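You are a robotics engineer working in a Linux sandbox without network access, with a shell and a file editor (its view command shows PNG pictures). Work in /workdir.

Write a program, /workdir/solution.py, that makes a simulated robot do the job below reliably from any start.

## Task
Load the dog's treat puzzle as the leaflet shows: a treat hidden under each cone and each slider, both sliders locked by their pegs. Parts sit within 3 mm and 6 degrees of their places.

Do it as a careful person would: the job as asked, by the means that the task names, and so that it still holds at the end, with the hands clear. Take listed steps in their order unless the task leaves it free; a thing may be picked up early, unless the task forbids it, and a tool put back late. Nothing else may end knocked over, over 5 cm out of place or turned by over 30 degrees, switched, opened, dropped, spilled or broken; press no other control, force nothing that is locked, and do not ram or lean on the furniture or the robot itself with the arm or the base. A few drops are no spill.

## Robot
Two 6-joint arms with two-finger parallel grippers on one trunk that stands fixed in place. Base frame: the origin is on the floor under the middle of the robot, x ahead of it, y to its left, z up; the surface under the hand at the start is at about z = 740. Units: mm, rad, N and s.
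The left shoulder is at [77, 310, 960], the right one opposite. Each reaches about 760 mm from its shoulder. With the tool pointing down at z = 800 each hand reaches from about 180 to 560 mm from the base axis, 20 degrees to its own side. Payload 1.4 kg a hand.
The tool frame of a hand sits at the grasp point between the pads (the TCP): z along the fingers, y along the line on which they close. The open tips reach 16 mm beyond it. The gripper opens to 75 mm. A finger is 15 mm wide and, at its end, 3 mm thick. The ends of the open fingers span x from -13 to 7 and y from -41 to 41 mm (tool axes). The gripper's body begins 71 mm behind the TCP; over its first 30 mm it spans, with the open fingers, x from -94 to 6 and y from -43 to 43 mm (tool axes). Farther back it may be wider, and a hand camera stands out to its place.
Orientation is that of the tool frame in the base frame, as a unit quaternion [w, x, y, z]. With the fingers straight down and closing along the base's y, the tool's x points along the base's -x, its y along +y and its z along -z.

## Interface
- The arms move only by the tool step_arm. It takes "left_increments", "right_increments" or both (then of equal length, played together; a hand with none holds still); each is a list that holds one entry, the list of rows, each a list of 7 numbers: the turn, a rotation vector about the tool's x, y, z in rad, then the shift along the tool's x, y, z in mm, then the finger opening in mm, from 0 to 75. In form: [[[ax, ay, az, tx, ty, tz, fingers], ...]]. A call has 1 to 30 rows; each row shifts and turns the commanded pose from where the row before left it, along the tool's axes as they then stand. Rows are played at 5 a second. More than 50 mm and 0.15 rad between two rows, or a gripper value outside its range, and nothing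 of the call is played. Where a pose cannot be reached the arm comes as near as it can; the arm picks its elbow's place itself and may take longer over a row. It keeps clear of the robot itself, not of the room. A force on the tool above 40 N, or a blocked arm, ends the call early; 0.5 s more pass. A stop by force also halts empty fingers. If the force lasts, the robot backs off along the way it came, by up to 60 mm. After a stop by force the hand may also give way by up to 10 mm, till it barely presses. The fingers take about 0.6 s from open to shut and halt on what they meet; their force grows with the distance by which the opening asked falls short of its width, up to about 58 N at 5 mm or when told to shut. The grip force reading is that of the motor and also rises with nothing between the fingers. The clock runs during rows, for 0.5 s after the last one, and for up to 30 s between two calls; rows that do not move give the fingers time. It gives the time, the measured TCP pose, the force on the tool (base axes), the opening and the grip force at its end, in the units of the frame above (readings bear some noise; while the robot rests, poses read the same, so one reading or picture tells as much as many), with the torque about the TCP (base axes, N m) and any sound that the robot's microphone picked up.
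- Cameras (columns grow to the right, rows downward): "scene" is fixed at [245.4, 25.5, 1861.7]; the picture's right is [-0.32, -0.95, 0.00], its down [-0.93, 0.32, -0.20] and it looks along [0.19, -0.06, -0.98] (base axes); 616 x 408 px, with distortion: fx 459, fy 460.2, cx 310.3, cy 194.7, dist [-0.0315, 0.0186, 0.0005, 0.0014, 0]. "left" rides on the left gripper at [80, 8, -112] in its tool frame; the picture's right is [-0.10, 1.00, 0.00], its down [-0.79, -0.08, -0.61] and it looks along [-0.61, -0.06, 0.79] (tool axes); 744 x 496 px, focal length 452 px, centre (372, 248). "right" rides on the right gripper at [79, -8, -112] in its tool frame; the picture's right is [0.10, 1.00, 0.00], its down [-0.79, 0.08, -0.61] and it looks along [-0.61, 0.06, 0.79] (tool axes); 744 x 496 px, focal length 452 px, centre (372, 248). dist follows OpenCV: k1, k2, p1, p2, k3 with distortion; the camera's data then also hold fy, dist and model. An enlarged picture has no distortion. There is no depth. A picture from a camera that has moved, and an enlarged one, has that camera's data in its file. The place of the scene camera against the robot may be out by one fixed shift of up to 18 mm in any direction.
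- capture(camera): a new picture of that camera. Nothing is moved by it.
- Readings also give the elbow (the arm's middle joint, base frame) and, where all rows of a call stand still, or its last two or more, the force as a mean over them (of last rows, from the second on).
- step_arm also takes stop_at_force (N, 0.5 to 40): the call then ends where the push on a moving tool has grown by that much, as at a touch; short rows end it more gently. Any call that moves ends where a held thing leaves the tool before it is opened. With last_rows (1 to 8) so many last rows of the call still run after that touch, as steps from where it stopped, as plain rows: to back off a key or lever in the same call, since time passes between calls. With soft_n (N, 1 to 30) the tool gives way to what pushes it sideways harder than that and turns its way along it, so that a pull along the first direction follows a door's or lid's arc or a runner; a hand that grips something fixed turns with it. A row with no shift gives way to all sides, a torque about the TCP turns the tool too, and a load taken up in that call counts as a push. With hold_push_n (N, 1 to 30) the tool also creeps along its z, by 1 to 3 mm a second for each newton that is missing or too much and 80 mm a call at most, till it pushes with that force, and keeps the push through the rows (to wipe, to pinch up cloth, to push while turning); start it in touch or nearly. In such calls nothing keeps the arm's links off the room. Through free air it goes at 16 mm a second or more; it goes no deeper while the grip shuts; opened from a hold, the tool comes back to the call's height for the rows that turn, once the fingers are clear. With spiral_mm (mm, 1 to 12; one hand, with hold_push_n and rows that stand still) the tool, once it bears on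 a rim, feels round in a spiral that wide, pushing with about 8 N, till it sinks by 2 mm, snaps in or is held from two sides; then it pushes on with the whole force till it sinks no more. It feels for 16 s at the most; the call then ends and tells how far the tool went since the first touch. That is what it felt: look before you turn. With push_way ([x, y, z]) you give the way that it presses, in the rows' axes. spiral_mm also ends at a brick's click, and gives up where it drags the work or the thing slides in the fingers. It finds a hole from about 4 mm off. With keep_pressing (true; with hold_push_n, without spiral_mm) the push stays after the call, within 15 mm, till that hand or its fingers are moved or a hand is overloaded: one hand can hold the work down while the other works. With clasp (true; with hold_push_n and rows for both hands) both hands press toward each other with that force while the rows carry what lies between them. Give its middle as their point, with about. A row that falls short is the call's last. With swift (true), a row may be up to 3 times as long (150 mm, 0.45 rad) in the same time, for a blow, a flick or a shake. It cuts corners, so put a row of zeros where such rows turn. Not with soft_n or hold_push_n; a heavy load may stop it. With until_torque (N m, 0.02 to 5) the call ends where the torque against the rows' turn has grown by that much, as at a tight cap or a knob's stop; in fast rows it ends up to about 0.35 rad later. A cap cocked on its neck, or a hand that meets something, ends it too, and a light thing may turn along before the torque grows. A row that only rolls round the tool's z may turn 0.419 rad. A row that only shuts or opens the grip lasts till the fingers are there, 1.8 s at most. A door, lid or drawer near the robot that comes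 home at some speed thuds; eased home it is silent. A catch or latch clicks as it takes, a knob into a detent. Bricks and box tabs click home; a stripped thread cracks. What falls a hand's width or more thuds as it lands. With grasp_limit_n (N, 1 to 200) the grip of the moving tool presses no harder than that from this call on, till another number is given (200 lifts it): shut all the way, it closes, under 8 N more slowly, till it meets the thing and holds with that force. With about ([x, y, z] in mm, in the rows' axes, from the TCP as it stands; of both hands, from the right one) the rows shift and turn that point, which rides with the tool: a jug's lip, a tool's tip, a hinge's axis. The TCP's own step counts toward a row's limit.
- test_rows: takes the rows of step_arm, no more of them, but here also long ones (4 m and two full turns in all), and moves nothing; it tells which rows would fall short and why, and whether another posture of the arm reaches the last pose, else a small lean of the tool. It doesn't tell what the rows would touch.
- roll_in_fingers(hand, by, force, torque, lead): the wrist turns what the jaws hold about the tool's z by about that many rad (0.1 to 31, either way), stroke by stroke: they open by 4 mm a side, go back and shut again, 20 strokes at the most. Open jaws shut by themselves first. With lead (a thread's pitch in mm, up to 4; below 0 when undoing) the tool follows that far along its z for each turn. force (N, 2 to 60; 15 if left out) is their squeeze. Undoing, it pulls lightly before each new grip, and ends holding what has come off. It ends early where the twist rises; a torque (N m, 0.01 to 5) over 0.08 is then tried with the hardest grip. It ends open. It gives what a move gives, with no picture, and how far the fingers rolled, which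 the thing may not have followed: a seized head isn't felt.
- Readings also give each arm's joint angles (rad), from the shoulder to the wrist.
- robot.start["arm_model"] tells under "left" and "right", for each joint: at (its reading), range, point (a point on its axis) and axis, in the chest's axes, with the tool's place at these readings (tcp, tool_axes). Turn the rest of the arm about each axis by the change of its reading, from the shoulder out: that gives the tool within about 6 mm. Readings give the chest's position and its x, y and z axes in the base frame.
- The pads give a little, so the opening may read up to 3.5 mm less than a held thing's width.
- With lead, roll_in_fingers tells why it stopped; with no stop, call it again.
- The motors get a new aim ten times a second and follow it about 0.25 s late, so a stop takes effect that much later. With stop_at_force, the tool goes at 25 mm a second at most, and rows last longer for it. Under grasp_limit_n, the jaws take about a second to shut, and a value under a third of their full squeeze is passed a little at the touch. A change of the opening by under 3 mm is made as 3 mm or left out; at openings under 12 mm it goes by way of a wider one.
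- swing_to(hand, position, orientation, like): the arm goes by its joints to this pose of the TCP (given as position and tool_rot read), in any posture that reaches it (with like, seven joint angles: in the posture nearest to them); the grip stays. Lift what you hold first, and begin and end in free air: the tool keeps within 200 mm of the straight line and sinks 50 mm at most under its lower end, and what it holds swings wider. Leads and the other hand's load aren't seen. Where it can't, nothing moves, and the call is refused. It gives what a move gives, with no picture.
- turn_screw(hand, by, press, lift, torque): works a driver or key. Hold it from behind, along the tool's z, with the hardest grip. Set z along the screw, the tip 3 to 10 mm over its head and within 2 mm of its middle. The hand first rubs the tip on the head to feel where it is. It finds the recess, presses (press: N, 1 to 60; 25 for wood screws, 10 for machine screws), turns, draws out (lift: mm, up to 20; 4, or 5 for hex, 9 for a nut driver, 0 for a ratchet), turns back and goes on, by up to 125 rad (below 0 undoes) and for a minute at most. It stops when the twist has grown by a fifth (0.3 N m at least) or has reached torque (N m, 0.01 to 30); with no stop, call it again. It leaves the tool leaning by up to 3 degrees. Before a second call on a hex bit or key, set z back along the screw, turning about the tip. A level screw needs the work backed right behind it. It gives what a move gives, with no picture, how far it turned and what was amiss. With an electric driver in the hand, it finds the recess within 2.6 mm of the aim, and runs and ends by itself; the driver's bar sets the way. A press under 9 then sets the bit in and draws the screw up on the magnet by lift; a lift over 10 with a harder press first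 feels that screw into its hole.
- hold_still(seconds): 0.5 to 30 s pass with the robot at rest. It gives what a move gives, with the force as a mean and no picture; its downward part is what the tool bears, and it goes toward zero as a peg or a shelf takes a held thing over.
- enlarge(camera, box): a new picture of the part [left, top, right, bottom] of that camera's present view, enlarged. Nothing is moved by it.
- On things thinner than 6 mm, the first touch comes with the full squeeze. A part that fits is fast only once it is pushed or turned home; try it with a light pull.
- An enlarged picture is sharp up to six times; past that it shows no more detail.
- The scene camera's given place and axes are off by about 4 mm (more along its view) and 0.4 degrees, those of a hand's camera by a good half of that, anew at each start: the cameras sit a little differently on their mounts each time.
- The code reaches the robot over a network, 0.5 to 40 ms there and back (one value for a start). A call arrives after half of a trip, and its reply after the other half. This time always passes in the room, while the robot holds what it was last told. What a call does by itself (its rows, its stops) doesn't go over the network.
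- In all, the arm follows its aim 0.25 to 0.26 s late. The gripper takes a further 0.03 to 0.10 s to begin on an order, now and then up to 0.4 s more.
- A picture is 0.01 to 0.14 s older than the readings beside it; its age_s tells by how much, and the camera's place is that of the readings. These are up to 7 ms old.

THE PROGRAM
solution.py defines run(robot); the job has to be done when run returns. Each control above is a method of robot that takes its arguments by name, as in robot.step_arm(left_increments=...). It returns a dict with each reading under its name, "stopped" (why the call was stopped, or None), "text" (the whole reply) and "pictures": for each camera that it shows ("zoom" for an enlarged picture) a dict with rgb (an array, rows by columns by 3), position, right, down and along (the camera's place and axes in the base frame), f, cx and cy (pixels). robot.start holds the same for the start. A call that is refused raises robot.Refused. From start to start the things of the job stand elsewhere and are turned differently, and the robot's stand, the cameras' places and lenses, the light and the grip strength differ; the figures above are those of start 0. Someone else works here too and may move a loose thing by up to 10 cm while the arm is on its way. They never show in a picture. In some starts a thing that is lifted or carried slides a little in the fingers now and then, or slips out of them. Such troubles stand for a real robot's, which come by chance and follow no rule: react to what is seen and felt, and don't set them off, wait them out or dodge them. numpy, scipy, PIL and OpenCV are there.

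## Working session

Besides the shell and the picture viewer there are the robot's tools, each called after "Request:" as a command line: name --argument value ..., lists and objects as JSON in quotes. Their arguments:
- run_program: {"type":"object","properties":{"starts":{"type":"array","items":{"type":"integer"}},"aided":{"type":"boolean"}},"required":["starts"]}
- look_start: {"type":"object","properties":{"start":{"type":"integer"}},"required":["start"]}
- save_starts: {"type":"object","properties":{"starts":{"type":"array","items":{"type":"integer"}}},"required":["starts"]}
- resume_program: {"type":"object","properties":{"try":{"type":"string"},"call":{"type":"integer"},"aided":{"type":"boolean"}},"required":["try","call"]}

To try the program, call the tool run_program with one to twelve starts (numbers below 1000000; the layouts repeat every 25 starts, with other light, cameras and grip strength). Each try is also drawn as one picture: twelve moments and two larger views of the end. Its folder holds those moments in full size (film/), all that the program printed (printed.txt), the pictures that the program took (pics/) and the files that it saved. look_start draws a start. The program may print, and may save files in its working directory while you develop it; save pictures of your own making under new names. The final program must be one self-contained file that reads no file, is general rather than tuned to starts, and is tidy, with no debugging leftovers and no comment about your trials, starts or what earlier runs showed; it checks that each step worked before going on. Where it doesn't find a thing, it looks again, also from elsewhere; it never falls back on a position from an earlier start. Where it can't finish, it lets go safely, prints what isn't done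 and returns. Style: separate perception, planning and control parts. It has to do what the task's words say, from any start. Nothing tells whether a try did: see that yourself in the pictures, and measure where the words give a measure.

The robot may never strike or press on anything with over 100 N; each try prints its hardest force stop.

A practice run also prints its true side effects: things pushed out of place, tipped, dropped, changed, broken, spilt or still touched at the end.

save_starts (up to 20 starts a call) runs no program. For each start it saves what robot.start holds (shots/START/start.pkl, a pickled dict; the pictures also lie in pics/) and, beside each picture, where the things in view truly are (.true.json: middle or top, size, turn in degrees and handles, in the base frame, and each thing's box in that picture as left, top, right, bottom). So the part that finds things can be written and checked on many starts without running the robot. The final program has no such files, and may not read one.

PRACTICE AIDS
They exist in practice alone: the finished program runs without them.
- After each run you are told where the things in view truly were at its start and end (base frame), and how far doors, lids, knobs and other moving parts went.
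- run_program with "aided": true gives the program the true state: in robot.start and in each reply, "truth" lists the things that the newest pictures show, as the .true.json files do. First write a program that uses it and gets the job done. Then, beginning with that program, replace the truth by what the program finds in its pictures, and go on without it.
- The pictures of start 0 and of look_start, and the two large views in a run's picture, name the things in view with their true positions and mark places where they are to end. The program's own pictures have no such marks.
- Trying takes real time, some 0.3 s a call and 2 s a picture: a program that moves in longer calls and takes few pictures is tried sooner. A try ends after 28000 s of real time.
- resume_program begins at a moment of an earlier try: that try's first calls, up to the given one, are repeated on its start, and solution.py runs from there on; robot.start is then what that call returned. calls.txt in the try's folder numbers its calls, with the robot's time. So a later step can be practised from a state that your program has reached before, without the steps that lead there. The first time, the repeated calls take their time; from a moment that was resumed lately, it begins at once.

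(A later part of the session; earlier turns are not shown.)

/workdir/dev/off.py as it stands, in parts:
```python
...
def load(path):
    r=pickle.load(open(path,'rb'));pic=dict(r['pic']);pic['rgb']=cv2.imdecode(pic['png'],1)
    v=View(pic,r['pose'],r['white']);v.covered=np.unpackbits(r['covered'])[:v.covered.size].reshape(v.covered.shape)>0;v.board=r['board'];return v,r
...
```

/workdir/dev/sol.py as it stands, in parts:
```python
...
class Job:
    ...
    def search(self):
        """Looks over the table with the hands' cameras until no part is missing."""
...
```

Request:
run_program --starts '[100,101,102,103,104,105,106,107,108,109,110,111]' --aided true

```text
start 100: the program ran to its end; ended at 901 s after 674 calls; force stops 0; side effects: none; picture: runs/043_start100/film.png
truly, at the start (base frame, mm): puzzle board middle [509.0, -101.0, 756.0], turned -173.0 degrees; round dog treat middle [400.0, 80.0, 746.0], turned 7.0 degrees; round dog treat middle [316.0, 102.0, 746.0], turned 156.0 degrees; round dog treat middle [504.0, 226.0, 746.0], turned 102.0 degrees; round dog treat middle [436.0, -370.0, 746.0], turned 73.0 degrees; round dog treat middle [370.0, -400.0, 746.0], turned 121.0 degrees; puzzle cone middle [495.0, 86.0, 764.0], turned 66.0 degrees; puzzle cone middle [522.0, 163.0, 764.0], turned -75.0 degrees; puzzle cone middle [530.0, -473.0, 764.0], turned 51.0 degrees; puzzle slider middle [630.0, 67.0, 756.0], turned -99.0 degrees; locking peg middle [594.0, 189.0, 765.0], turned -15.0 degrees; puzzle slider middle [694.0, -287.0, 756.0], turned -8.0 degrees; locking peg middle [569.0, -272.0, 765.0], turned -97.0 degrees
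truly, at the end (base frame, mm): puzzle board middle [509.0, -101.0, 756.0], turned -173.0 degrees; round dog treat middle [596.0, -40.0, 754.0], turned 132.0 degrees; round dog treat middle [501.0, -51.0, 754.0], turned 100.0 degrees; puzzle cone middle [597.0, -40.0, 786.0], turned 53.0 degrees; puzzle cone middle [409.0, -64.0, 786.0], turned -117.0 degrees; puzzle cone middle [503.0, -51.0, 786.0], turned 148.0 degrees; puzzle slider middle [468.0, -158.0, 778.0], turned -173.0 degrees; locking peg middle [426.0, -162.0, 773.0], turned 2.0 degrees; puzzle slider middle [563.0, -145.0, 778.0], turned 8.0 degrees; locking peg middle [604.0, -140.0, 773.0], turned -10.0 degrees
Looking again: the slider is not where it should be.
The puzzle is loaded.

start 101: the program ran to its end; ended at 763 s after 569 calls; force stops 0; side effects: none; picture: runs/043_start101/film.png
truly, at the start (base frame, mm): puzzle board middle [450.0, -116.0, 756.0], turned -17.0 degrees; round dog treat middle [422.0, 118.0, 746.0], turned -89.0 degrees; round dog treat middle [307.0, 76.0, 746.0], turned -29.0 degrees; round dog treat middle [365.0, 141.0, 746.0], turned 57.0 degrees; round dog treat middle [472.0, -309.0, 746.0], turned 81.0 degrees; round dog treat middle [383.0, -357.0, 746.0], turned -41.0 degrees; puzzle cone middle [506.0, 87.0, 764.0], turned -71.0 degrees; puzzle cone middle [499.0, 301.0, 764.0], turned 8.0 degrees; puzzle cone middle [593.0, -464.0, 764.0], turned -143.0 degrees; puzzle slider middle [588.0, 137.0, 756.0], turned -147.0 degrees; locking peg middle [560.0, 218.0, 765.0], turned -100.0 degrees; puzzle slider middle [707.0, -344.0, 756.0], turned -98.0 degrees; locking peg middle [670.0, -271.0, 765.0], turned -29.0 degrees
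truly, at the end (base frame, mm): puzzle board middle [450.0, -116.0, 756.0], turned -17.0 degrees; round dog treat middle [436.0, -165.0, 754.0], turned -45.0 degrees; round dog treat middle [528.0, -191.0, 754.0], turned 82.0 degrees; puzzle cone middle [527.0, -192.0, 786.0], turned -88.0 degrees; puzzle cone middle [344.0, -136.0, 786.0], turned -48.0 degrees; puzzle cone middle [435.0, -165.0, 786.0], turned -90.0 degrees; puzzle slider middle [419.0, -55.0, 778.0], turned 164.0 degrees; locking peg middle [378.0, -43.0, 773.0], turned -106.0 degrees; puzzle slider middle [510.0, -83.0, 778.0], turned -17.0 degrees; locking peg middle [551.0, -94.0, 773.0], turned -16.0 degrees
The puzzle is loaded.

start 102: the program ran to its end; ended at 943 s after 732 calls; force stops 0; side effects: none; picture: runs/043_start102/film.png
truly, at the start (base frame, mm): puzzle board middle [425.0, -155.0, 756.0], turned -1.0 degrees; round dog treat middle [342.0, -10.0, 746.0], turned -68.0 degrees; round dog treat middle [384.0, 99.0, 746.0], turned 17.0 degrees; round dog treat middle [465.0, 214.0, 746.0], turned -79.0 degrees; round dog treat middle [286.0, -310.0, 746.0], turned -41.0 degrees; round dog treat middle [496.0, -354.0, 746.0], turned -54.0 degrees; puzzle cone middle [485.0, 19.0, 764.0], turned 107.0 degrees; puzzle cone middle [641.0, 115.0, 764.0], turned 65.0 degrees; puzzle cone middle [460.0, -495.0, 764.0], turned 33.0 degrees; puzzle slider middle [718.0, 44.0, 756.0], turned 4.0 degrees; locking peg middle [727.0, 179.0, 765.0], turned -6.0 degrees; puzzle slider middle [646.0, -369.0, 756.0], turned -48.0 degrees; locking peg middle [552.0, -317.0, 765.0], turned -88.0 degrees
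truly, at the end (base frame, mm): puzzle board middle [425.0, -155.0, 756.0], turned -1.0 degrees; puzzle cone middle [519.0, -208.0, 786.0], turned 106.0 degrees; puzzle cone middle [329.0, -202.0, 786.0], turned 5.0 degrees; puzzle cone middle [425.0, -205.0, 786.0], turned 31.0 degrees; puzzle slider middle [379.0, -104.0, 778.0], turned 179.0 degrees; locking peg middle [516.0, -106.0, 773.0], turned -56.0 degrees; puzzle slider middle [474.0, -105.0, 778.0], turned -1.0 degrees; locking peg middle [336.0, -103.0, 773.0], turned -89.0 degrees
Looking again: the slider has shifted in the fingers.
The puzzle is loaded.

start 103: the program ran to its end; ended at 871 s after 647 calls; force stops 0; side effects: none; picture: runs/043_start103/film.png
truly, at the start (base frame, mm): puzzle board middle [483.0, -124.0, 756.0], turned -4.0 degrees; round dog treat middle [369.0, 65.0, 746.0], turned 120.0 degrees; round dog treat middle [374.0, 185.0, 746.0], turned -31.0 degrees; round dog treat middle [491.0, 253.0, 746.0], turned 26.0 degrees; round dog treat middle [464.0, -269.0, 746.0], turned -84.0 degrees; round dog treat middle [471.0, -451.0, 746.0], turned 40.0 degrees; puzzle cone middle [536.0, 105.0, 764.0], turned -41.0 degrees; puzzle cone middle [591.0, 253.0, 764.0], turned -149.0 degrees; puzzle cone middle [448.0, -331.0, 764.0], turned -84.0 degrees; puzzle slider middle [639.0, 85.0, 756.0], turned 3.0 degrees; locking peg middle [555.0, 326.0, 765.0], turned 126.0 degrees; puzzle slider middle [678.0, -317.0, 756.0], turned 148.0 degrees; locking peg middle [698.0, -222.0, 765.0], turned -170.0 degrees
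truly, at the end (base frame, mm): puzzle board middle [483.0, -124.0, 756.0], turned -4.0 degrees; puzzle cone middle [574.0, -180.0, 786.0], turned 33.0 degrees; puzzle cone middle [385.0, -168.0, 786.0], turned 158.0 degrees; puzzle cone middle [480.0, -175.0, 786.0], turned -88.0 degrees; puzzle slider middle [439.0, -71.0, 778.0], turned -4.0 degrees; locking peg middle [396.0, -69.0, 773.0], turned 122.0 degrees; puzzle slider middle [534.0, -78.0, 778.0], turned 175.0 degrees; locking peg middle [575.0, -80.0, 773.0], turned -113.0 degrees
Looking again: the right arm's move ended early (stopped in row 6 (right hand): the held thing left the tool; the commanded pose is now the measured one).
The puzzle is loaded.

start 104: the program ran to its end; ended at 852 s after 629 calls; force stops 0; side effects: none; picture: runs/043_start104/film.png
truly, at the start (base frame, mm): puzzle board middle [500.0, -183.0, 756.0], turned 175.0 degrees; round dog treat middle [332.0, -33.0, 746.0], turned 88.0 degrees; round dog treat middle [368.0, 47.0, 746.0], turned 174.0 degrees; round dog treat middle [402.0, 227.0, 746.0], turned 110.0 degrees; round dog treat middle [492.0, -354.0, 746.0], turned -71.0 degrees; round dog treat middle [369.0, -443.0, 746.0], turned 9.0 degrees; puzzle cone middle [495.0, 6.0, 764.0], turned -89.0 degrees; puzzle cone middle [615.0, 169.0, 764.0], turned -97.0 degrees; puzzle cone middle [552.0, -574.0, 764.0], turned -116.0 degrees; puzzle slider middle [668.0, 46.0, 756.0], turned 144.0 degrees; locking peg middle [565.0, 100.0, 765.0], turned 9.0 degrees; puzzle slider middle [692.0, -447.0, 756.0], turned -180.0 degrees; locking peg middle [559.0, -391.0, 765.0], turned -18.0 degrees
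truly, at the end (base frame, mm): puzzle board middle [500.0, -183.0, 756.0], turned 175.0 degrees; puzzle cone middle [505.0, -134.0, 786.0], turned -155.0 degrees; puzzle cone middle [410.0, -126.0, 786.0], turned -153.0 degrees; puzzle cone middle [598.0, -142.0, 786.0], turned -62.0 degrees; puzzle slider middle [447.0, -229.0, 778.0], turned -3.0 degrees; locking peg middle [407.0, -226.0, 773.0], turned -36.0 degrees; puzzle slider middle [543.0, -238.0, 778.0], turned 175.0 degrees; locking peg middle [585.0, -242.0, 773.0], turned 17.0 degrees
The puzzle is loaded.

start 105: the program ran to its end; ended at 786 s after 588 calls; force stops 0; side effects: none; picture: runs/043_start105/film.png
truly, at the start (base frame, mm): puzzle board middle [419.0, -113.0, 756.0], turned -176.0 degrees; round dog treat middle [347.0, 39.0, 746.0], turned 175.0 degrees; round dog treat middle [431.0, 172.0, 746.0], turned -67.0 degrees; round dog treat middle [477.0, 260.0, 746.0], turned 112.0 degrees; round dog treat middle [352.0, -269.0, 746.0], turned -36.0 degrees; round dog treat middle [470.0, -485.0, 746.0], turned 19.0 degrees; puzzle cone middle [499.0, 123.0, 764.0], turned 133.0 degrees; puzzle cone middle [597.0, 276.0, 764.0], turned -53.0 degrees; puzzle cone middle [634.0, -461.0, 764.0], turned 125.0 degrees; puzzle slider middle [607.0, 109.0, 756.0], turned 84.0 degrees; locking peg middle [706.0, 203.0, 765.0], turned -96.0 degrees; puzzle slider middle [434.0, -274.0, 756.0], turned -16.0 degrees; locking peg middle [594.0, -303.0, 765.0], turned -28.0 degrees
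truly, at the end (base frame, mm): puzzle board middle [419.0, -113.0, 756.0], turned -176.0 degrees; round dog treat middle [512.0, -57.0, 754.0], turned 22.0 degrees; puzzle cone middle [321.0, -70.0, 786.0], turned 7.0 degrees; puzzle cone middle [417.0, -64.0, 786.0], turned -139.0 degrees; puzzle cone middle [510.0, -57.0, 786.0], turned 119.0 degrees; puzzle slider middle [375.0, -167.0, 778.0], turned 4.0 degrees; locking peg middle [332.0, -168.0, 773.0], turned -162.0 degrees; puzzle slider middle [471.0, -159.0, 778.0], turned 4.0 degrees; locking peg middle [513.0, -157.0, 773.0], turned -64.0 degrees
The puzzle is loaded.

start 106: the program ran to its end; ended at 971 s after 715 calls; force stops 0; side effects: none; picture: runs/043_start106/film.png
truly, at the start (base frame, mm): puzzle board middle [434.0, -164.0, 756.0], turned 155.0 degrees; round dog treat middle [311.0, 63.0, 746.0], turned -94.0 degrees; round dog treat middle [200.0, 61.0, 746.0], turned 158.0 degrees; round dog treat middle [363.0, 208.0, 746.0], turned -177.0 degrees; round dog treat middle [426.0, -365.0, 746.0], turned -74.0 degrees; round dog treat middle [484.0, -492.0, 746.0], turned 159.0 degrees; puzzle cone middle [466.0, 64.0, 764.0], turned 102.0 degrees; puzzle cone middle [459.0, 175.0, 764.0], turned 106.0 degrees; puzzle cone middle [600.0, -481.0, 764.0], turned 129.0 degrees; puzzle slider middle [612.0, 57.0, 756.0], turned -55.0 degrees; locking peg middle [609.0, 220.0, 765.0], turned 76.0 degrees; puzzle slider middle [604.0, -381.0, 756.0], turned 73.0 degrees; locking peg middle [502.0, -371.0, 765.0], turned -171.0 degrees
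truly, at the end (base frame, mm): puzzle board middle [434.0, -164.0, 756.0], turned 155.0 degrees; round dog treat middle [455.0, -117.0, 754.0], turned -169.0 degrees; puzzle cone middle [454.0, -118.0, 786.0], turned 151.0 degrees; puzzle cone middle [369.0, -78.0, 786.0], turned -3.0 degrees; puzzle cone middle [540.0, -159.0, 786.0], turned -136.0 degrees; puzzle slider middle [369.0, -189.0, 778.0], turned 156.0 degrees; locking peg middle [332.0, -172.0, 773.0], turned 52.0 degrees; puzzle slider middle [456.0, -228.0, 778.0], turned 155.0 degrees; locking peg middle [494.0, -247.0, 773.0], turned -156.0 degrees
Looking again: the slider has shifted in the fingers.
Looking again: the left arm's move ended early (stopped in row 6 (left hand): the held thing left the tool; the commanded pose is now the measured one).
Looking again: the left arm's move ended early (stopped in row 5 (left hand): the held thing left the tool; the commanded pose is now the measured one).
The puzzle is loaded.

start 107: the program ran to its end; ended at 813 s after 580 calls; force stops 0; side effects: none; picture: runs/043_start107/film.png
truly, at the start (base frame, mm): puzzle board middle [482.0, -205.0, 756.0], turned 169.0 degrees; round dog treat middle [419.0, 22.0, 746.0], turned -39.0 degrees; round dog treat middle [349.0, 51.0, 746.0], turned -110.0 degrees; round dog treat middle [437.0, 208.0, 746.0], turned -31.0 degrees; round dog treat middle [387.0, -422.0, 746.0], turned -109.0 degrees; round dog treat middle [525.0, -476.0, 746.0], turned -103.0 degrees; puzzle cone middle [492.0, -28.0, 764.0], turned -65.0 degrees; puzzle cone middle [583.0, 126.0, 764.0], turned 171.0 degrees; puzzle cone middle [671.0, -555.0, 764.0], turned 73.0 degrees; puzzle slider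 middle [620.0, -20.0, 756.0], turned 7.0 degrees; locking peg middle [654.0, 124.0, 765.0], turned -2.0 degrees; puzzle slider middle [611.0, -463.0, 756.0], turned -136.0 degrees; locking peg middle [557.0, -375.0, 765.0], turned -89.0 degrees; flower block middle [365.0, 765.0, 749.0], turned -90.0 degrees
truly, at the end (base frame, mm): puzzle board middle [482.0, -205.0, 756.0], turned 169.0 degrees; puzzle cone middle [492.0, -156.0, 786.0], turned -147.0 degrees; puzzle cone middle [399.0, -138.0, 786.0], turned 139.0 degrees; puzzle cone middle [585.0, -174.0, 786.0], turned 53.0 degrees; puzzle slider middle [519.0, -264.0, 778.0], turned -11.0 degrees; locking peg middle [384.0, -237.0, 773.0], turned -24.0 degrees; puzzle slider middle [425.0, -245.0, 778.0], turned -11.0 degrees; locking peg middle [560.0, -272.0, 773.0], turned -80.0 degrees
Looking again: the slider is not where it should be.
The puzzle is loaded.

start 108: the program ran to its end; ended at 804 s after 580 calls; force stops 0; side effects: none; picture: runs/043_start108/film.png
truly, at the start (base frame, mm): puzzle board middle [535.0, -9.0, 756.0], turned -94.0 degrees; round dog treat middle [308.0, 106.0, 746.0], turned 133.0 degrees; round dog treat middle [292.0, 202.0, 746.0], turned 90.0 degrees; round dog treat middle [364.0, 341.0, 746.0], turned -22.0 degrees; round dog treat middle [422.0, -211.0, 746.0], turned 154.0 degrees; round dog treat middle [338.0, -261.0, 746.0], turned -49.0 degrees; puzzle cone middle [377.0, 228.0, 764.0], turned 18.0 degrees; puzzle cone middle [550.0, 293.0, 764.0], turned -60.0 degrees; puzzle cone middle [453.0, -353.0, 764.0], turned -98.0 degrees; puzzle slider middle [697.0, 221.0, 756.0], turned 107.0 degrees; locking peg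 middle [650.0, 307.0, 765.0], turned -162.0 degrees; puzzle slider middle [612.0, -245.0, 756.0], turned 50.0 degrees; locking peg middle [526.0, -289.0, 765.0], turned -132.0 degrees
truly, at the end (base frame, mm): puzzle board middle [535.0, -9.0, 756.0], turned -94.0 degrees; puzzle cone middle [491.0, 90.0, 786.0], turned 56.0 degrees; puzzle cone middle [485.0, -5.0, 786.0], turned -115.0 degrees; puzzle cone middle [477.0, -100.0, 786.0], turned -103.0 degrees; puzzle slider middle [589.0, 35.0, 778.0], turned 86.0 degrees; locking peg middle [592.0, 78.0, 773.0], turned 163.0 degrees; puzzle slider middle [581.0, -60.0, 778.0], turned 86.0 degrees; locking peg middle [579.0, -102.0, 773.0], turned -87.0 degrees
The puzzle is loaded.

start 109: the program ran to its end; ended at 918 s after 695 calls; force stops 0; side effects: none; picture: runs/043_start109/film.png
truly, at the start (base frame, mm): puzzle board middle [496.0, -104.0, 756.0], turned 6.0 degrees; round dog treat middle [491.0, 74.0, 746.0], turned 129.0 degrees; round dog treat middle [443.0, 142.0, 746.0], turned -142.0 degrees; round dog treat middle [290.0, 175.0, 746.0], turned -98.0 degrees; round dog treat middle [365.0, -258.0, 746.0], turned -113.0 degrees; round dog treat middle [430.0, -305.0, 746.0], turned 157.0 degrees; puzzle cone middle [530.0, 177.0, 764.0], turned -71.0 degrees; puzzle cone middle [507.0, 279.0, 764.0], turned -155.0 degrees; puzzle cone middle [574.0, -428.0, 764.0], turned 15.0 degrees; puzzle slider middle [614.0, 75.0, 756.0], turned -149.0 degrees; locking peg middle [604.0, 253.0, 765.0], turned -2.0 degrees; puzzle slider middle [557.0, -313.0, 756.0], turned 86.0 degrees; locking peg middle [495.0, -257.0, 765.0], turned 31.0 degrees
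truly, at the end (base frame, mm): puzzle board middle [496.0, -104.0, 756.0], turned 6.0 degrees; puzzle cone middle [502.0, -153.0, 786.0], turned -115.0 degrees; puzzle cone middle [408.0, -163.0, 786.0], turned 151.0 degrees; puzzle cone middle [596.0, -144.0, 786.0], turned 31.0 degrees; puzzle slider middle [443.0, -59.0, 778.0], turned -174.0 degrees; locking peg middle [401.0, -63.0, 773.0], turned 14.0 degrees; puzzle slider middle [538.0, -49.0, 778.0], turned -174.0 degrees; locking peg middle [580.0, -45.0, 773.0], turned 57.0 degrees
The puzzle is loaded.

start 110: the program ran to its end; ended at 30 s after 50 calls; force stops 0; side effects: none; picture: runs/043_start110/film.png
truly, at the start (base frame, mm): puzzle board middle [619.0, -71.0, 756.0], turned -91.0 degrees; round dog treat middle [432.0, 181.0, 746.0], turned -31.0 degrees; round dog treat middle [596.0, 315.0, 746.0], turned -59.0 degrees; round dog treat middle [488.0, 220.0, 746.0], turned 74.0 degrees; round dog treat middle [364.0, -207.0, 746.0], turned -64.0 degrees; round dog treat middle [336.0, -288.0, 746.0], turned -171.0 degrees; puzzle cone middle [461.0, 76.0, 764.0], turned 52.0 degrees; puzzle cone middle [552.0, 220.0, 764.0], turned -75.0 degrees; puzzle cone middle [633.0, -306.0, 764.0], turned -9.0 degrees; puzzle slider middle [565.0, 141.0, 756.0], turned 0.0 degrees; locking peg middle [739.0, 220.0, 765.0], turned 104.0 degrees; puzzle slider middle [730.0, -334.0, 756.0], turned -94.0 degrees; locking peg middle [506.0, -321.0, 765.0], turned -73.0 degrees
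truly, at the end (base frame, mm): puzzle board middle [619.0, -71.0, 756.0], turned -91.0 degrees; round dog treat middle [432.0, 181.0, 746.0], turned -31.0 degrees; round dog treat middle [596.0, 315.0, 746.0], turned -59.0 degrees; round dog treat middle [488.0, 220.0, 746.0], turned 74.0 degrees; round dog treat middle [364.0, -207.0, 746.0], turned -64.0 degrees; round dog treat middle [336.0, -288.0, 746.0], turned -171.0 degrees; puzzle cone middle [461.0, 76.0, 764.0], turned 52.0 degrees; puzzle cone middle [552.0, 220.0, 764.0], turned -75.0 degrees; puzzle cone middle [633.0, -306.0, 764.0], turned -9.0 degrees; puzzle slider middle [565.0, 141.0, 756.0], turned 0.0 degrees; locking peg middle [739.0, 220.0, 765.0], turned 104.0 degrees; puzzle slider middle [730.0, -334.0, 756.0], turned -94.0 degrees; locking peg middle [506.0, -321.0, 765.0], turned -73.0 degrees
Looking again: the board is not to be seen.
Looking again: the board is not to be seen.
Looking again: the board is not to be seen.
Looking again: the board is not to be seen.
Looking again: the board is not to be seen.
Looking again: the board is not to be seen.
Looking again: the board is not to be seen.
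Looking again: the board is not to be seen.
Looking again: the board is not to be seen.
Looking again: the board is not to be seen.
Looking again: the board is not to be seen.
Looking again: the board is not to be seen.
Not done: the treat under slider 1 is not in its place; the slider 1 is not in its place; the peg behind slider 1 is not in its place; the treat under slider 2 is not in its place; the slider 2 is not in its place; the peg behind slider 2 is not in its place; the treat under cone 1 is not in its place; the cone 1 is not in its place; the treat under cone 2 is not in its place; the cone 2 is not in its place; the treat under cone 3 is not in its place; the cone 3 is not in its place.

start 111: the program ran to its end; ended at 792 s after 572 calls; force stops 0; side effects: none; picture: runs/043_start111/film.png
truly, at the start (base frame, mm): puzzle board middle [468.0, -167.0, 756.0], turned 180.0 degrees; round dog treat middle [347.0, 42.0, 746.0], turned 41.0 degrees; round dog treat middle [392.0, 127.0, 746.0], turned -79.0 degrees; round dog treat middle [325.0, 139.0, 746.0], turned 168.0 degrees; round dog treat middle [246.0, -204.0, 746.0], turned -145.0 degrees; round dog treat middle [372.0, -310.0, 746.0], turned -96.0 degrees; puzzle cone middle [476.0, 43.0, 764.0], turned -63.0 degrees; puzzle cone middle [499.0, 198.0, 764.0], turned 157.0 degrees; puzzle cone middle [440.0, -594.0, 764.0], turned -146.0 degrees; puzzle slider middle [560.0, 62.0, 756.0], turned 31.0 degrees; locking peg middle [650.0, 116.0, 765.0], turned -116.0 degrees; puzzle slider middle [640.0, -323.0, 756.0], turned -157.0 degrees; locking peg middle [538.0, -314.0, 765.0], turned -69.0 degrees
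truly, at the end (base frame, mm): puzzle board middle [468.0, -167.0, 756.0], turned 180.0 degrees; round dog treat middle [563.0, -118.0, 754.0], turned -109.0 degrees; puzzle cone middle [563.0, -118.0, 786.0], turned -63.0 degrees; puzzle cone middle [372.0, -116.0, 786.0], turned 106.0 degrees; puzzle cone middle [467.0, -117.0, 786.0], turned -117.0 degrees; puzzle slider middle [420.0, -218.0, 778.0], turned 0.0 degrees; locking peg middle [377.0, -217.0, 773.0], turned -137.0 degrees; puzzle slider middle [515.0, -218.0, 778.0], turned -179.0 degrees; locking peg middle [557.0, -218.0, 773.0], turned 21.0 degrees
The puzzle is loaded.
```

```bash
cd /workdir/dev; ls ../runs/043_start110/d | head -4; cat src/32_scene.py | sed -n '1,/^def locate/p'; cp ../runs/043_start110/d/$(ls ../runs/043_start110/d | grep jpg | head -1) /tmp/m.jpg
```

```text
0006_board.jpg
0006_board.pkl
0006_scene.jpg
0006_scene.pkl
# ---------------------------------------------------------------- perception: finding things

def over_table(table, points, margin=0.0):
    x, y = points[..., 0], points[..., 1] - table[1, 3]
    return (x > TABLE_NEAR + margin) & (x < TABLE_FAR - margin) & (np.abs(y) < TABLE_HALF_WIDTH - margin)


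def find_table(view):
    """Pose of the table's middle line, from the steps in colour at its two side edges."""
    middles, score = np.arange(-320, 100, 4.0), 0
    for side in (1, -1):
        inner, outer = (view.pixels(apply(on_table(0, middles, 0), grid(range(250, 880, 10), [side * y], [0])))
                        for y in (TABLE_HALF_WIDTH - 9, TABLE_HALF_WIDTH + 9))
        step = sum(np.abs(view.lookup(channel, inner, np.nan) - view.lookup(channel, outer, np.nan))
                   for channel in (view.light, view.saturation))
        score += np.nansum(np.minimum(step, 0.4) * (view.lookup(view.saturation, inner, 1) < 0.13), 1)
    return on_table(0, middles[score.argmax()], 0)


def mosaic(tiles):
    """Joins enlarged pictures of one camera into a single picture."""
    focal = max(tile["f"] for tile in tiles)
    spans = np.array([(np.array([(0, 0), tile["rgb"].shape[1::-1]]) - (tile["cx"], tile["cy"])) * focal / tile["f"]
                      for tile in tiles])
    low, high = spans[:, 0].min(0), spans[:, 1].max(0)
    canvas = np.zeros((*np.ceil(high - low).astype(int)[::-1], 3), np.uint8)
    for tile, span in zip(tiles, spans):
        scale = focal / tile["f"]
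        shift = span[0] - low + (scale - 1) / 2
        cv2.warpAffine(tile["rgb"], np.array([[scale, 0, shift[0]], [0, scale, shift[1]]]), canvas.shape[1::-1],
                       canvas, cv2.INTER_LINEAR, cv2.BORDER_TRANSPARENT)
    return dict(tiles[0], rgb=canvas, f=focal, cx=-low[0], cy=-low[1])


def find_leaflet(view):
    """Pose of the middle of the leaflet's front edge, from the coloured marks printed on it."""
    x, y, yaw = grid(np.arange(540, 860, 5), np.arange(-400, 250, 5), np.radians(np.arange(-21, 22, 3))).T
    poses = on_table(x, y, yaw)
    hits = sum(view.lookup(view.colour[name], view.pixels(apply(
        poses @ turned(Y, LEAFLET_LEAN), [(0, *mark) for mark in marks])), False).sum(1)
        for name, marks in LEAFLET_MARKS.items())
    best = hits == hits.max()
    return on_table(*(np.median(values[best]) for values in (x, y, yaw))) if hits.max() >= 9 else None


def best_silhouette(view, pieces, blob, rests):
    """Of these resting poses, the one that covers a blob best when slid over it, and the share of it that is hit."""
    rows, columns = np.nonzero(blob)
    centre, middle = np.array([columns.mean(), rows.mean()]), np.vstack(pieces).mean(0, keepdims=True)
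    window = copy.copy(view)
    corners = apply(rests[0], np.vstack(pieces))
    spot = view.at_height(centre, corners[:, 2].mean())
    half = int(1.3 * length(corners - corners.mean(0)).max() * view.focal / max(view.local(spot)[2], 80)) + 2
    window.centre, window.size = view.centre - centre + half, np.array([2 * half + 1] * 2)
    low, high = np.array([columns.min(), rows.min()]), np.array([columns.max(), rows.max()])
    worth = np.pad(np.where(blob, 1, np.where(view.covered, 0, -1)).astype(np.float32), half)
    worth = worth[low[1]:high[1] + 2 * half + 1, low[0]:high[0] + 2 * half + 1]
    results = []
    for rest in rests:
        anchor = apply(rest, middle)[0]
        template = window.silhouette(pieces, moved(*view.at_height(centre, anchor[2]) - anchor) @ rest)
        _, score, _, place = cv2.minMaxLoc(cv2.matchTemplate(worth, template.astype(np.float32), cv2.TM_CCORR))
        score *= 1 if lean(rest) < 0.1 else 0.9
        results.append((score, moved(*view.at_height(low + place, anchor[2]) - anchor) @ rest))
    pose = max(results, key=lambda result: result[0])[1]
    outline = view.silhouette(pieces, pose)
    return pose, (outline & blob).sum() / max((outline & ~view.covered).sum(), 0.5 * outline.sum(), 1)


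def find_board(view, doubt):
    """The board's fit anywhere in the uncovered part of a view, or None."""
    wood = opened(view.colour["wood"] & ~view.covered, 2)
    fits = []
    for blob in sorted(blobs(wood, 3000), key=np.sum)[-2:]:
        pose, share = best_silhouette(view, BOARD.block.pieces, blob, on_table(0, 0, np.radians(np.arange(0, 180, 3))))
        if share > 0.35:
            fits += [fit_board(view, pose @ turned(Z, flip), doubt) for flip in (0, np.pi)]
    best = max(fits, key=lambda fit: fit.matched, default=None)
    return best if best and best.matched > 200 and best.share > 0.45 else None


def standing_poses(shape):
    return turned(Z, np.radians(np.arange(0, 180, 6)) if shape is SLIDER else [0.0])


def leaning_poses(shape):
    leans = turned(Y, np.radians(np.arange(15, 121, 15)))[:, None] @ standing_poses(shape)[::8]
    return shape.toppled(leans.reshape(-1, 4, 4), 18)


def settled(view, shape, pose):
    """The pose moved along the line of sight until the part rests on the board or on the table."""
    ray = Thing(shape, pose).middle - view.eye
    poses = moved(*np.outer(np.arange(-40, 40, 0.5), ray / -ray[2]).T) @ pose
    points = apply(inverse(view.board) @ poses, np.vstack([shape.corners, shape.corners * (0.5, 0.5, 1)]))
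    return poses[max(np.argmax(np.any(BOARD.surface(points, -1.5) > points[..., 2], 1)) - 1, 0)]


def locate(view, shape, blob):
```

View /tmp/m.jpg

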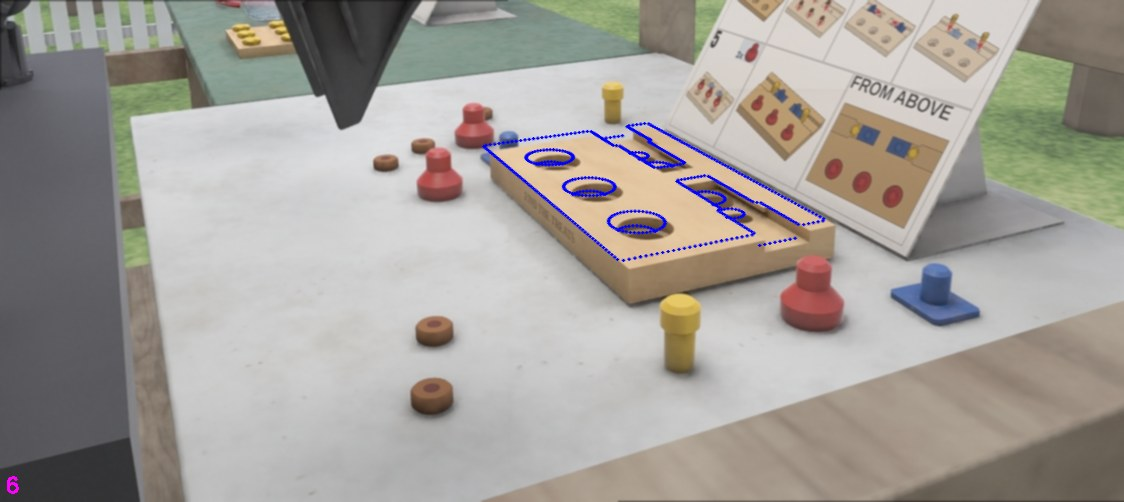

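```bash
cd /workdir; ls shots | tr '\n' ' '; python3 - <<'EOF'
import json,glob,re,numpy as np
U={}
for d in sorted(glob.glob('runs/*_start*'))+sorted(glob.glob('shots/*')):
    s=int(re.search(r'(\d+)$',d).group(1))
    if s in U: continue
    for f in sorted(glob.glob(d+'/pics/*scene.json'))[:1]:
        j=json.load(open(f));U[s]=(np.round(j['position']),np.round(j['along'],2),round(j['f']),round(j['cx']),round(j['cy']))
for s in sorted(U): print(s,*U[s])
EOF
```

```text
0 1 10 11 2 3 4 5 6 7 8 9 0 [ 245.   26. 1862.] [ 0.19 -0.06 -0.98] 459 310 195
1 [  76.  646. 1894.] [ 0.28 -0.52 -0.81] 545 310 195
2 [  -25. -1091.  1545.] [ 0.42  0.73 -0.54] 545 310 195
3 [ 260. -222. 1769.] [ 0.16  0.18 -0.97] 340 310 195
4 [ 108.  117. 1829.] [ 0.25 -0.18 -0.95] 422 310 195
5 [ 209.   38. 1861.] [ 0.21 -0.01 -0.98] 521 310 195
6 [ 149. -325. 2185.] [ 0.2   0.19 -0.96] 545 310 195
7 [  33. -486. 2094.] [ 0.32  0.26 -0.91] 545 310 195
8 [ 181. -231. 1754.] [ 0.29  0.3  -0.91] 437 310 195
9 [ 218. -175. 1856.] [ 0.22  0.21 -0.95] 536 310 195
10 [ 323. -154. 1831.] [ 0.17  0.14 -0.98] 512 310 195
11 [  51. -101. 2211.] [ 0.26  0.04 -0.96] 545 310 195
25 [ 209. -328. 1707.] [ 0.27  0.27 -0.92] 450 310 195
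26 [ 232.  -60. 1871.] [ 0.17  0.06 -0.98] 485 310 195
27 [ 270. -170. 1850.] [ 0.21  0.1  -0.97] 464 310 195
28 [ 236. -663. 1575.] [ 0.24  0.59 -0.77] 421 310 195
30 [  75.   61. 1815.] [ 0.36 -0.08 -0.93] 459 310 195
31 [ 276. -218. 1807.] [ 0.14  0.16 -0.98] 511 310 195
50 [ 316.  -85. 1759.] [ 0.2  -0.   -0.98] 544 310 195
51 [  89. -136. 2142.] [ 0.24 -0.   -0.97] 545 310 195
52 [ 193. -537. 2060.] [ 0.21  0.32 -0.92] 545 310 195
53 [ 183. -188. 1807.] [ 0.19  0.2  -0.96] 345 310 195
54 [ -47. -238. 2159.] [ 0.37  0.14 -0.92] 545 310 195
55 [ 208. -156. 1855.] [ 0.2   0.09 -0.97] 497 310 195
56 [ 269. -225. 1866.] [ 0.14  0.16 -0.98] 545 310 195
57 [ 171. -103. 1896.] [ 0.24  0.06 -0.97] 479 310 195
58 [ 242. -218. 1773.] [ 0.22  0.28 -0.93] 431 310 195
59 [ 140.  -59. 1853.] [ 0.27  0.09 -0.96] 482 310 195
60 [ 236.    9. 1852.] [ 0.24  0.08 -0.97] 529 310 195
61 [ 235. -455. 1774.] [ 0.13  0.31 -0.94] 376 310 195
75 [   8.  -40. 2157.] [ 0.35  0.06 -0.93] 545 310 195
76 [ 248. -118. 1820.] [ 0.19  0.   -0.98] 459 310 195
77 [ 272. -720. 1565.] [ 0.22  0.59 -0.77] 422 310 195
78 [ 294. -351. 1742.] [ 0.16  0.31 -0.94] 415 310 195
79 [ 228. -161. 1852.] [ 0.25 -0.03 -0.97] 545 310 195
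80 [  16.  636. 1981.] [ 0.29 -0.44 -0.85] 545 310 195
81 [ 158. -319. 1816.] [ 0.26  0.26 -0.93] 531 310 195
82 [ 176. -350. 1860.] [ 0.25  0.23 -0.94] 495 310 195
83 [ 258.  -82. 1825.] [ 0.25  0.14 -0.96] 473 310 195
84 [ 112.  -38. 2206.] [ 0.22  0.05 -0.97] 545 310 195
85 [ 244. -246. 1787.] [ 0.2   0.24 -0.95] 504 310 195
86 [ 114. -193. 2224.] [ 0.24  0.1  -0.97] 545 310 195
100 [ 244. -261. 1734.] [ 0.24  0.21 -0.95] 456 310 195
101 [ 231. -153. 1815.] [ 0.21  0.04 -0.98] 519 310 195
102 [ 267. -302. 1768.] [ 0.22  0.23 -0.95] 436 310 195
103 [ 228. -258. 1756.] [ 0.24  0.25 -0.94] 455 310 195
104 [ 202. -229. 1871.] [ 0.26  0.15 -0.95] 502 310 195
105 [ 137.   94. 1836.] [ 0.24 -0.14 -0.96] 439 310 195
106 [ 257. -773. 1537.] [ 0.22  0.64 -0.74] 451 310 195
107 [ 125.  -67. 1882.] [ 0.31  0.04 -0.95] 487 310 195
108 [  55.   81. 2129.] [ 0.26 -0.1  -0.96] 545 310 195
109 [  12.   78. 1809.] [ 0.34 -0.09 -0.94] 445 310 195
110 [ 182. -826. 1098.] [ 0.41  0.87 -0.28] 539 310 195
111 [ 217. -412. 1782.] [ 0.14  0.28 -0.95] 388 310 195
```

```bash
cd /workdir/dev; sed -n '/^def locate/,$p' src/32_scene.py | sed -n '1,16p;36,200p'; cat src/35_calibration.py; cat off.py; ls
```

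```text
def locate(view, shape, blob):
    """The pose of the part that shows as this blob, on the table or else on the board, and how well it covers it."""
    lenient = copy.copy(view)
    others = np.any([view.colour[other.name] for other in SHAPES if other is not shape], 0)
    lenient.covered = view.covered | (view.silhouette(BOARD.block.pieces, view.board) | opened(others, 2)) & ~blob
    rests = np.concatenate([standing_poses(shape), shape.toppled(shape.fallen, 36)])
    pose, share = best_silhouette(lenient, shape.pieces, blob, raised(rests, TABLE))
    if coverage(view, shape, pose, shown=False) < 0.6:
        return pose, share
    rests = np.concatenate([standing_poses(shape), leaning_poses(shape)])
    pose, share = best_silhouette(view, shape.pieces, blob, raised(rests, TABLE + BOARD.SEAT))
    return settled(view, shape, pose), share


def find_things(view, shape):
    """All parts of a shape that show in the uncovered part of a view."""
    """The pose on the board of the part that sits in a slot, or None if there is none."""
    places = straight(slot.home, slot.entry, 19 if slot.shape is SLIDER else 1)
    shares = [coverage(view, slot.shape, view.board @ place) for place in places]
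    if max(shares) < 0.25:
        return None
    fit = fit_seated(view, slot, places[np.argmax(shares)])
    place = inverse(view.board) @ fit.pose
    seated = slot.shape in (TREAT, SLIDER) or length((place - slot.home)[:2, 3]) < 2
    return place if seated and fit.share > max(0.68, 1.25 - coverage(view, slot.shape, fit.pose)) else None


class SceneCamera:
    """The fixed camera, whose frame (set to the table's height) serves as the world frame."""

    def __init__(self, robot):
        self.robot, self.picture = robot, robot.start["pictures"]["scene"]
        self.pose = camera_pose(self.picture)
        white = table_white(self.picture, self.pose, partial(over_table, on_table(0, -110, 0), margin=130))
        self.white = np.ones(3) if white is None else white
        self.table = find_table(View(self.picture, self.pose, self.white))

    def look(self, points):
        """A view that holds these points, put together from four enlarged pictures."""
        lens = Lens(self.picture, self.pose)
        corners = np.clip(lens.pixels(points), 0, lens.size)
        middle, span = (corners.min(0) + corners.max(0)) / 2, np.ptp(corners, axis=0)
        size = lens.size * max(np.max(span / lens.size) * 0.55, 1 / 6)
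        origins = np.clip(middle - size / 2 + grid((-1, 1), (-1, 1)) * np.maximum(span - size, 0) / 2, 0, lens.size - size)
        tiles = [self.robot.enlarge(camera="scene", box=[int(value) for value in (*origin, *(origin + size))])
                 for origin in np.unique(origins, axis=0)]
        return View(mosaic([tile["pictures"]["zoom"] for tile in tiles]), self.pose, self.white)


# ---------------------------------------------------------------- perception: where the hands truly are

class Calibration:
    """Maps joint readings to true tool poses in the scene camera's frame, learnt from what the hand cameras see.

    Each arm has six joint offsets, a shift of its tool and a shift of its base; a last shift is shared by both.
    The offsets are taken to leave the tool's position unchanged in the middle of the arm's range.
    """
    ARM_DOUBT = np.concatenate([np.radians([0.6, 0.8, 1.0, 3.0, 2.2, 2.6]), [1.5, 1.5, 2.5], [2.5] * 3])
    DOUBT = np.concatenate([ARM_DOUBT, ARM_DOUBT, [9.0, 9.0, 2.0]])
    MIDDLE = {hand: joint_angles(hand, moved(400, 280 * side, 860) @ pointing(0, 0)) for hand, side in SIDE.items()}

    def __init__(self):
        self.errors = np.zeros(len(self.DOUBT))
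        self.sightings = {hand: [] for hand in SIDE}

    def _parts(self, hand, errors=None):
        """The shift of an arm's base, its joint offsets and the shift of its tool."""
        errors = self.errors if errors is None else errors
        offsets, tool, base = np.split(errors[:12] if hand == "left" else errors[12:24], [6, 9])
        middle = self.MIDDLE[hand]
        base = base + errors[24:] - (tool_pose(hand, middle + offsets) - tool_pose(hand, middle))[:3, 3]
        return moved(*base), offsets, moved(*tool)

    @property
    def robot_pose(self):
        return moved(*self.errors[24:])

    def true_pose(self, hand, q, errors=None):
        base, offsets, tool = self._parts(hand, errors)
        return base @ tool_pose(hand, q + offsets) @ tool

    def true_joints(self, hand, pose):
        base, _, tool = self._parts(hand)
        return joint_angles(hand, inverse(base) @ pose @ inverse(tool))

    def read_joints(self, hand, pose):
        """The joint readings at which the tool truly has this pose."""
        return self.true_joints(hand, pose) - self._parts(hand)[1]

    def room(self, hand, q):
        """How far the joints are from their limits at these readings, whether the readings are right or not."""
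        offsets = self._parts(hand)[1]
        return np.minimum(q + np.minimum(offsets, 0) - JOINT_LOW, JOINT_HIGH - q - np.maximum(offsets, 0))

    def forget(self, hand):
        self.sightings[hand] = []

    def learn(self, hand, q, seen, known, doubt):
        """Takes in points, as the hand saw them under the present mapping and as the scene camera knows them."""
        in_tool = apply(inverse(self.true_pose(hand, q)), seen)
        self.sightings[hand] += [np.concatenate([q, a, b, doubt]) for a, b in zip(in_tool, known)]
        tables = {name: np.array(rows) for name, rows in self.sightings.items() if rows}

        def misfit(scaled):
            gaps = [(apply(self.true_pose(name, rows[:, :6], scaled * self.DOUBT), rows[:, None, 6:9])[:, 0]
                     - rows[:, 9:12]) / rows[:, 12:] for name, rows in tables.items()]
            gaps = np.vstack(gaps).ravel()
            return np.concatenate([gaps / (1 + (gaps / 3) ** 2) ** 0.25, scaled])

        self.errors = least_squares(misfit, self.errors / self.DOUBT, max_nfev=15).x * self.DOUBT


from dbg import *
import glob,os,time,sol
def load(path):
    r=pickle.load(open(path,'rb'));pic=dict(r['pic']);pic['rgb']=cv2.imdecode(pic['png'],1)
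    v=View(pic,r['pose'],r['white']);v.covered=np.unpackbits(r['covered'])[:v.covered.size].reshape(v.covered.shape)>0;v.board=r['board'];return v,r
def recs(run,kind): return sorted(glob.glob(f'/workdir/runs/{run}*/d/*_{kind}.pkl'))
__pycache__
a1.py
a2.py
a3.py
a4.py
a5.py
base.py
build.py
d
dbg.py
e1.py
e10.py
e2.py
e3.py
e4.py
e5.py
e6.py
e7.py
e8.py
e9.py
ed.py
log.txt
mont.py
off.py
p1.py
res.py
slips.py
sol.py
src
src_030
src_031
src_033
src_041
t1.py
t2.py
t3.py
t4.py
t5.py
t6.py
t7.py
t8.py
t9.py
trc.py
v0.py
```

Request:
save_starts --starts '[110,125,126,127,128,129,130,131,132,133,134,135,136,150,151,152,153,154,155,156]'

```text
shots/110: start.pkl, pics/000_scene.true.json, pics/000_right.true.json, pics/000_left.true.json
shots/125: start.pkl, pics/000_scene.true.json, pics/000_right.true.json, pics/000_left.true.json
shots/126: start.pkl, pics/000_scene.true.json, pics/000_right.true.json, pics/000_left.true.json
shots/127: start.pkl, pics/000_scene.true.json, pics/000_right.true.json, pics/000_left.true.json
shots/128: start.pkl, pics/000_scene.true.json, pics/000_right.true.json, pics/000_left.true.json
shots/129: start.pkl, pics/000_scene.true.json, pics/000_right.true.json, pics/000_left.true.json
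shots/130: start.pkl, pics/000_scene.true.json, pics/000_right.true.json, pics/000_left.true.json
shots/131: start.pkl, pics/000_scene.true.json, pics/000_right.true.json, pics/000_left.true.json
shots/132: start.pkl, pics/000_scene.true.json, pics/000_right.true.json, pics/000_left.true.json
shots/133: start.pkl, pics/000_scene.true.json, pics/000_right.true.json, pics/000_left.true.json
shots/134: start.pkl, pics/000_scene.true.json, pics/000_right.true.json, pics/000_left.true.json
shots/135: start.pkl, pics/000_scene.true.json, pics/000_right.true.json, pics/000_left.true.json
shots/136: start.pkl, pics/000_scene.true.json, pics/000_right.true.json, pics/000_left.true.json
shots/150: start.pkl, pics/000_scene.true.json, pics/000_right.true.json, pics/000_left.true.json
shots/151: start.pkl, pics/000_scene.true.json, pics/000_right.true.json, pics/000_left.true.json
shots/152: start.pkl, pics/000_scene.true.json, pics/000_right.true.json, pics/000_left.true.json
shots/153: start.pkl, pics/000_scene.true.json, pics/000_right.true.json, pics/000_left.true.json
shots/154: start.pkl, pics/000_scene.true.json, pics/000_right.true.json, pics/000_left.true.json
shots/155: start.pkl, pics/000_scene.true.json, pics/000_right.true.json, pics/000_left.true.json
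shots/156: start.pkl, pics/000_scene.true.json, pics/000_right.true.json, pics/000_left.true.json
```

Request:
save_starts --starts '[157,158,159,160,161,175,176,177,178,179,180,181,182,183,184,185,186,200,201,202]'

```text
shots/157: start.pkl, pics/000_scene.true.json, pics/000_right.true.json, pics/000_left.true.json
shots/158: start.pkl, pics/000_scene.true.json, pics/000_right.true.json, pics/000_left.true.json
shots/159: start.pkl, pics/000_scene.true.json, pics/000_right.true.json, pics/000_left.true.json
shots/160: start.pkl, pics/000_scene.true.json, pics/000_right.true.json, pics/000_left.true.json
shots/161: start.pkl, pics/000_scene.true.json, pics/000_right.true.json, pics/000_left.true.json
shots/175: start.pkl, pics/000_scene.true.json, pics/000_right.true.json, pics/000_left.true.json
shots/176: start.pkl, pics/000_scene.true.json, pics/000_right.true.json, pics/000_left.true.json
shots/177: start.pkl, pics/000_scene.true.json, pics/000_right.true.json, pics/000_left.true.json
shots/178: start.pkl, pics/000_scene.true.json, pics/000_right.true.json, pics/000_left.true.json
shots/179: start.pkl, pics/000_scene.true.json, pics/000_right.true.json, pics/000_left.true.json
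shots/180: start.pkl, pics/000_scene.true.json, pics/000_right.true.json, pics/000_left.true.json
shots/181: start.pkl, pics/000_scene.true.json, pics/000_right.true.json, pics/000_left.true.json
shots/182: start.pkl, pics/000_scene.true.json, pics/000_right.true.json, pics/000_left.true.json
shots/183: start.pkl, pics/000_scene.true.json, pics/000_right.true.json, pics/000_left.true.json
shots/184: start.pkl, pics/000_scene.true.json, pics/000_right.true.json, pics/000_left.true.json
shots/185: start.pkl, pics/000_scene.true.json, pics/000_right.true.json, pics/000_left.true.json
shots/186: start.pkl, pics/000_scene.true.json, pics/000_right.true.json, pics/000_left.true.json
shots/200: start.pkl, pics/000_scene.true.json, pics/000_right.true.json, pics/000_left.true.json
shots/201: start.pkl, pics/000_scene.true.json, pics/000_right.true.json, pics/000_left.true.json
shots/202: start.pkl, pics/000_scene.true.json, pics/000_right.true.json, pics/000_left.true.json
```

Request:
save_starts --starts '[203,204,205,206,207,208,209,210,211,225,226,227,228,229,230,231,232,233,234,235]'

```text
shots/203: start.pkl, pics/000_scene.true.json, pics/000_right.true.json, pics/000_left.true.json
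shots/204: start.pkl, pics/000_scene.true.json, pics/000_right.true.json, pics/000_left.true.json
shots/205: start.pkl, pics/000_scene.true.json, pics/000_right.true.json, pics/000_left.true.json
shots/206: start.pkl, pics/000_scene.true.json, pics/000_right.true.json, pics/000_left.true.json
shots/207: start.pkl, pics/000_scene.true.json, pics/000_right.true.json, pics/000_left.true.json
shots/208: start.pkl, pics/000_scene.true.json, pics/000_right.true.json, pics/000_left.true.json
shots/209: start.pkl, pics/000_scene.true.json, pics/000_right.true.json, pics/000_left.true.json
shots/210: start.pkl, pics/000_scene.true.json, pics/000_right.true.json, pics/000_left.true.json
shots/211: start.pkl, pics/000_scene.true.json, pics/000_right.true.json, pics/000_left.true.json
shots/225: start.pkl, pics/000_scene.true.json, pics/000_right.true.json, pics/000_left.true.json
shots/226: start.pkl, pics/000_scene.true.json, pics/000_right.true.json, pics/000_left.true.json
shots/227: start.pkl, pics/000_scene.true.json, pics/000_right.true.json, pics/000_left.true.json
shots/228: start.pkl, pics/000_scene.true.json, pics/000_right.true.json, pics/000_left.true.json
shots/229: start.pkl, pics/000_scene.true.json, pics/000_right.true.json, pics/000_left.true.json
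shots/230: start.pkl, pics/000_scene.true.json, pics/000_right.true.json, pics/000_left.true.json
shots/231: start.pkl, pics/000_scene.true.json, pics/000_right.true.json, pics/000_left.true.json
shots/232: start.pkl, pics/000_scene.true.json, pics/000_right.true.json, pics/000_left.true.json
shots/233: start.pkl, pics/000_scene.true.json, pics/000_right.true.json, pics/000_left.true.json
shots/234: start.pkl, pics/000_scene.true.json, pics/000_right.true.json, pics/000_left.true.json
shots/235: start.pkl, pics/000_scene.true.json, pics/000_right.true.json, pics/000_left.true.json
```

Request:
save_starts --starts '[236,250,251,252,253,254,255,256,257,258,259,260,261,275,276,277,278,279,280,281]'

```text
shots/236: start.pkl, pics/000_scene.true.json, pics/000_right.true.json, pics/000_left.true.json
shots/250: start.pkl, pics/000_scene.true.json, pics/000_right.true.json, pics/000_left.true.json
shots/251: start.pkl, pics/000_scene.true.json, pics/000_right.true.json, pics/000_left.true.json
shots/252: start.pkl, pics/000_scene.true.json, pics/000_right.true.json, pics/000_left.true.json
shots/253: start.pkl, pics/000_scene.true.json, pics/000_right.true.json, pics/000_left.true.json
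shots/254: start.pkl, pics/000_scene.true.json, pics/000_right.true.json, pics/000_left.true.json
shots/255: start.pkl, pics/000_scene.true.json, pics/000_right.true.json, pics/000_left.true.json
shots/256: start.pkl, pics/000_scene.true.json, pics/000_right.true.json, pics/000_left.true.json
shots/257: start.pkl, pics/000_scene.true.json, pics/000_right.true.json, pics/000_left.true.json
shots/258: start.pkl, pics/000_scene.true.json, pics/000_right.true.json, pics/000_left.true.json
shots/259: start.pkl, pics/000_scene.true.json, pics/000_right.true.json, pics/000_left.true.json
shots/260: start.pkl, pics/000_scene.true.json, pics/000_right.true.json, pics/000_left.true.json
shots/261: start.pkl, pics/000_scene.true.json, pics/000_right.true.json, pics/000_left.true.json
shots/275: start.pkl, pics/000_scene.true.json, pics/000_right.true.json, pics/000_left.true.json
shots/276: start.pkl, pics/000_scene.true.json, pics/000_right.true.json, pics/000_left.true.json
shots/277: start.pkl, pics/000_scene.true.json, pics/000_right.true.json, pics/000_left.true.json
shots/278: start.pkl, pics/000_scene.true.json, pics/000_right.true.json, pics/000_left.true.json
shots/279: start.pkl, pics/000_scene.true.json, pics/000_right.true.json, pics/000_left.true.json
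shots/280: start.pkl, pics/000_scene.true.json, pics/000_right.true.json, pics/000_left.true.json
shots/281: start.pkl, pics/000_scene.true.json, pics/000_right.true.json, pics/000_left.true.json
```

Request:
save_starts --starts '[282,283,284,285,286,300,301,302,303,304,305,306,307,308,309,310,311,335,360,385]'

```text
shots/282: start.pkl, pics/000_scene.true.json, pics/000_right.true.json, pics/000_left.true.json
shots/283: start.pkl, pics/000_scene.true.json, pics/000_right.true.json, pics/000_left.true.json
shots/284: start.pkl, pics/000_scene.true.json, pics/000_right.true.json, pics/000_left.true.json
shots/285: start.pkl, pics/000_scene.true.json, pics/000_right.true.json, pics/000_left.true.json
shots/286: start.pkl, pics/000_scene.true.json, pics/000_right.true.json, pics/000_left.true.json
shots/300: start.pkl, pics/000_scene.true.json, pics/000_right.true.json, pics/000_left.true.json
shots/301: start.pkl, pics/000_scene.true.json, pics/000_right.true.json, pics/000_left.true.json
shots/302: start.pkl, pics/000_scene.true.json, pics/000_right.true.json, pics/000_left.true.json
shots/303: start.pkl, pics/000_scene.true.json, pics/000_right.true.json, pics/000_left.true.json
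shots/304: start.pkl, pics/000_scene.true.json, pics/000_right.true.json, pics/000_left.true.json
shots/305: start.pkl, pics/000_scene.true.json, pics/000_right.true.json, pics/000_left.true.json
shots/306: start.pkl, pics/000_scene.true.json, pics/000_right.true.json, pics/000_left.true.json
shots/307: start.pkl, pics/000_scene.true.json, pics/000_right.true.json, pics/000_left.true.json
shots/308: start.pkl, pics/000_scene.true.json, pics/000_right.true.json, pics/000_left.true.json
shots/309: start.pkl, pics/000_scene.true.json, pics/000_right.true.json, pics/000_left.true.json
shots/310: start.pkl, pics/000_scene.true.json, pics/000_right.true.json, pics/000_left.true.json
shots/311: start.pkl, pics/000_scene.true.json, pics/000_right.true.json, pics/000_left.true.json
shots/335: start.pkl, pics/000_scene.true.json, pics/000_right.true.json, pics/000_left.true.json
shots/360: start.pkl, pics/000_scene.true.json, pics/000_right.true.json, pics/000_left.true.json
shots/385: start.pkl, pics/000_scene.true.json, pics/000_right.true.json, pics/000_left.true.json
```

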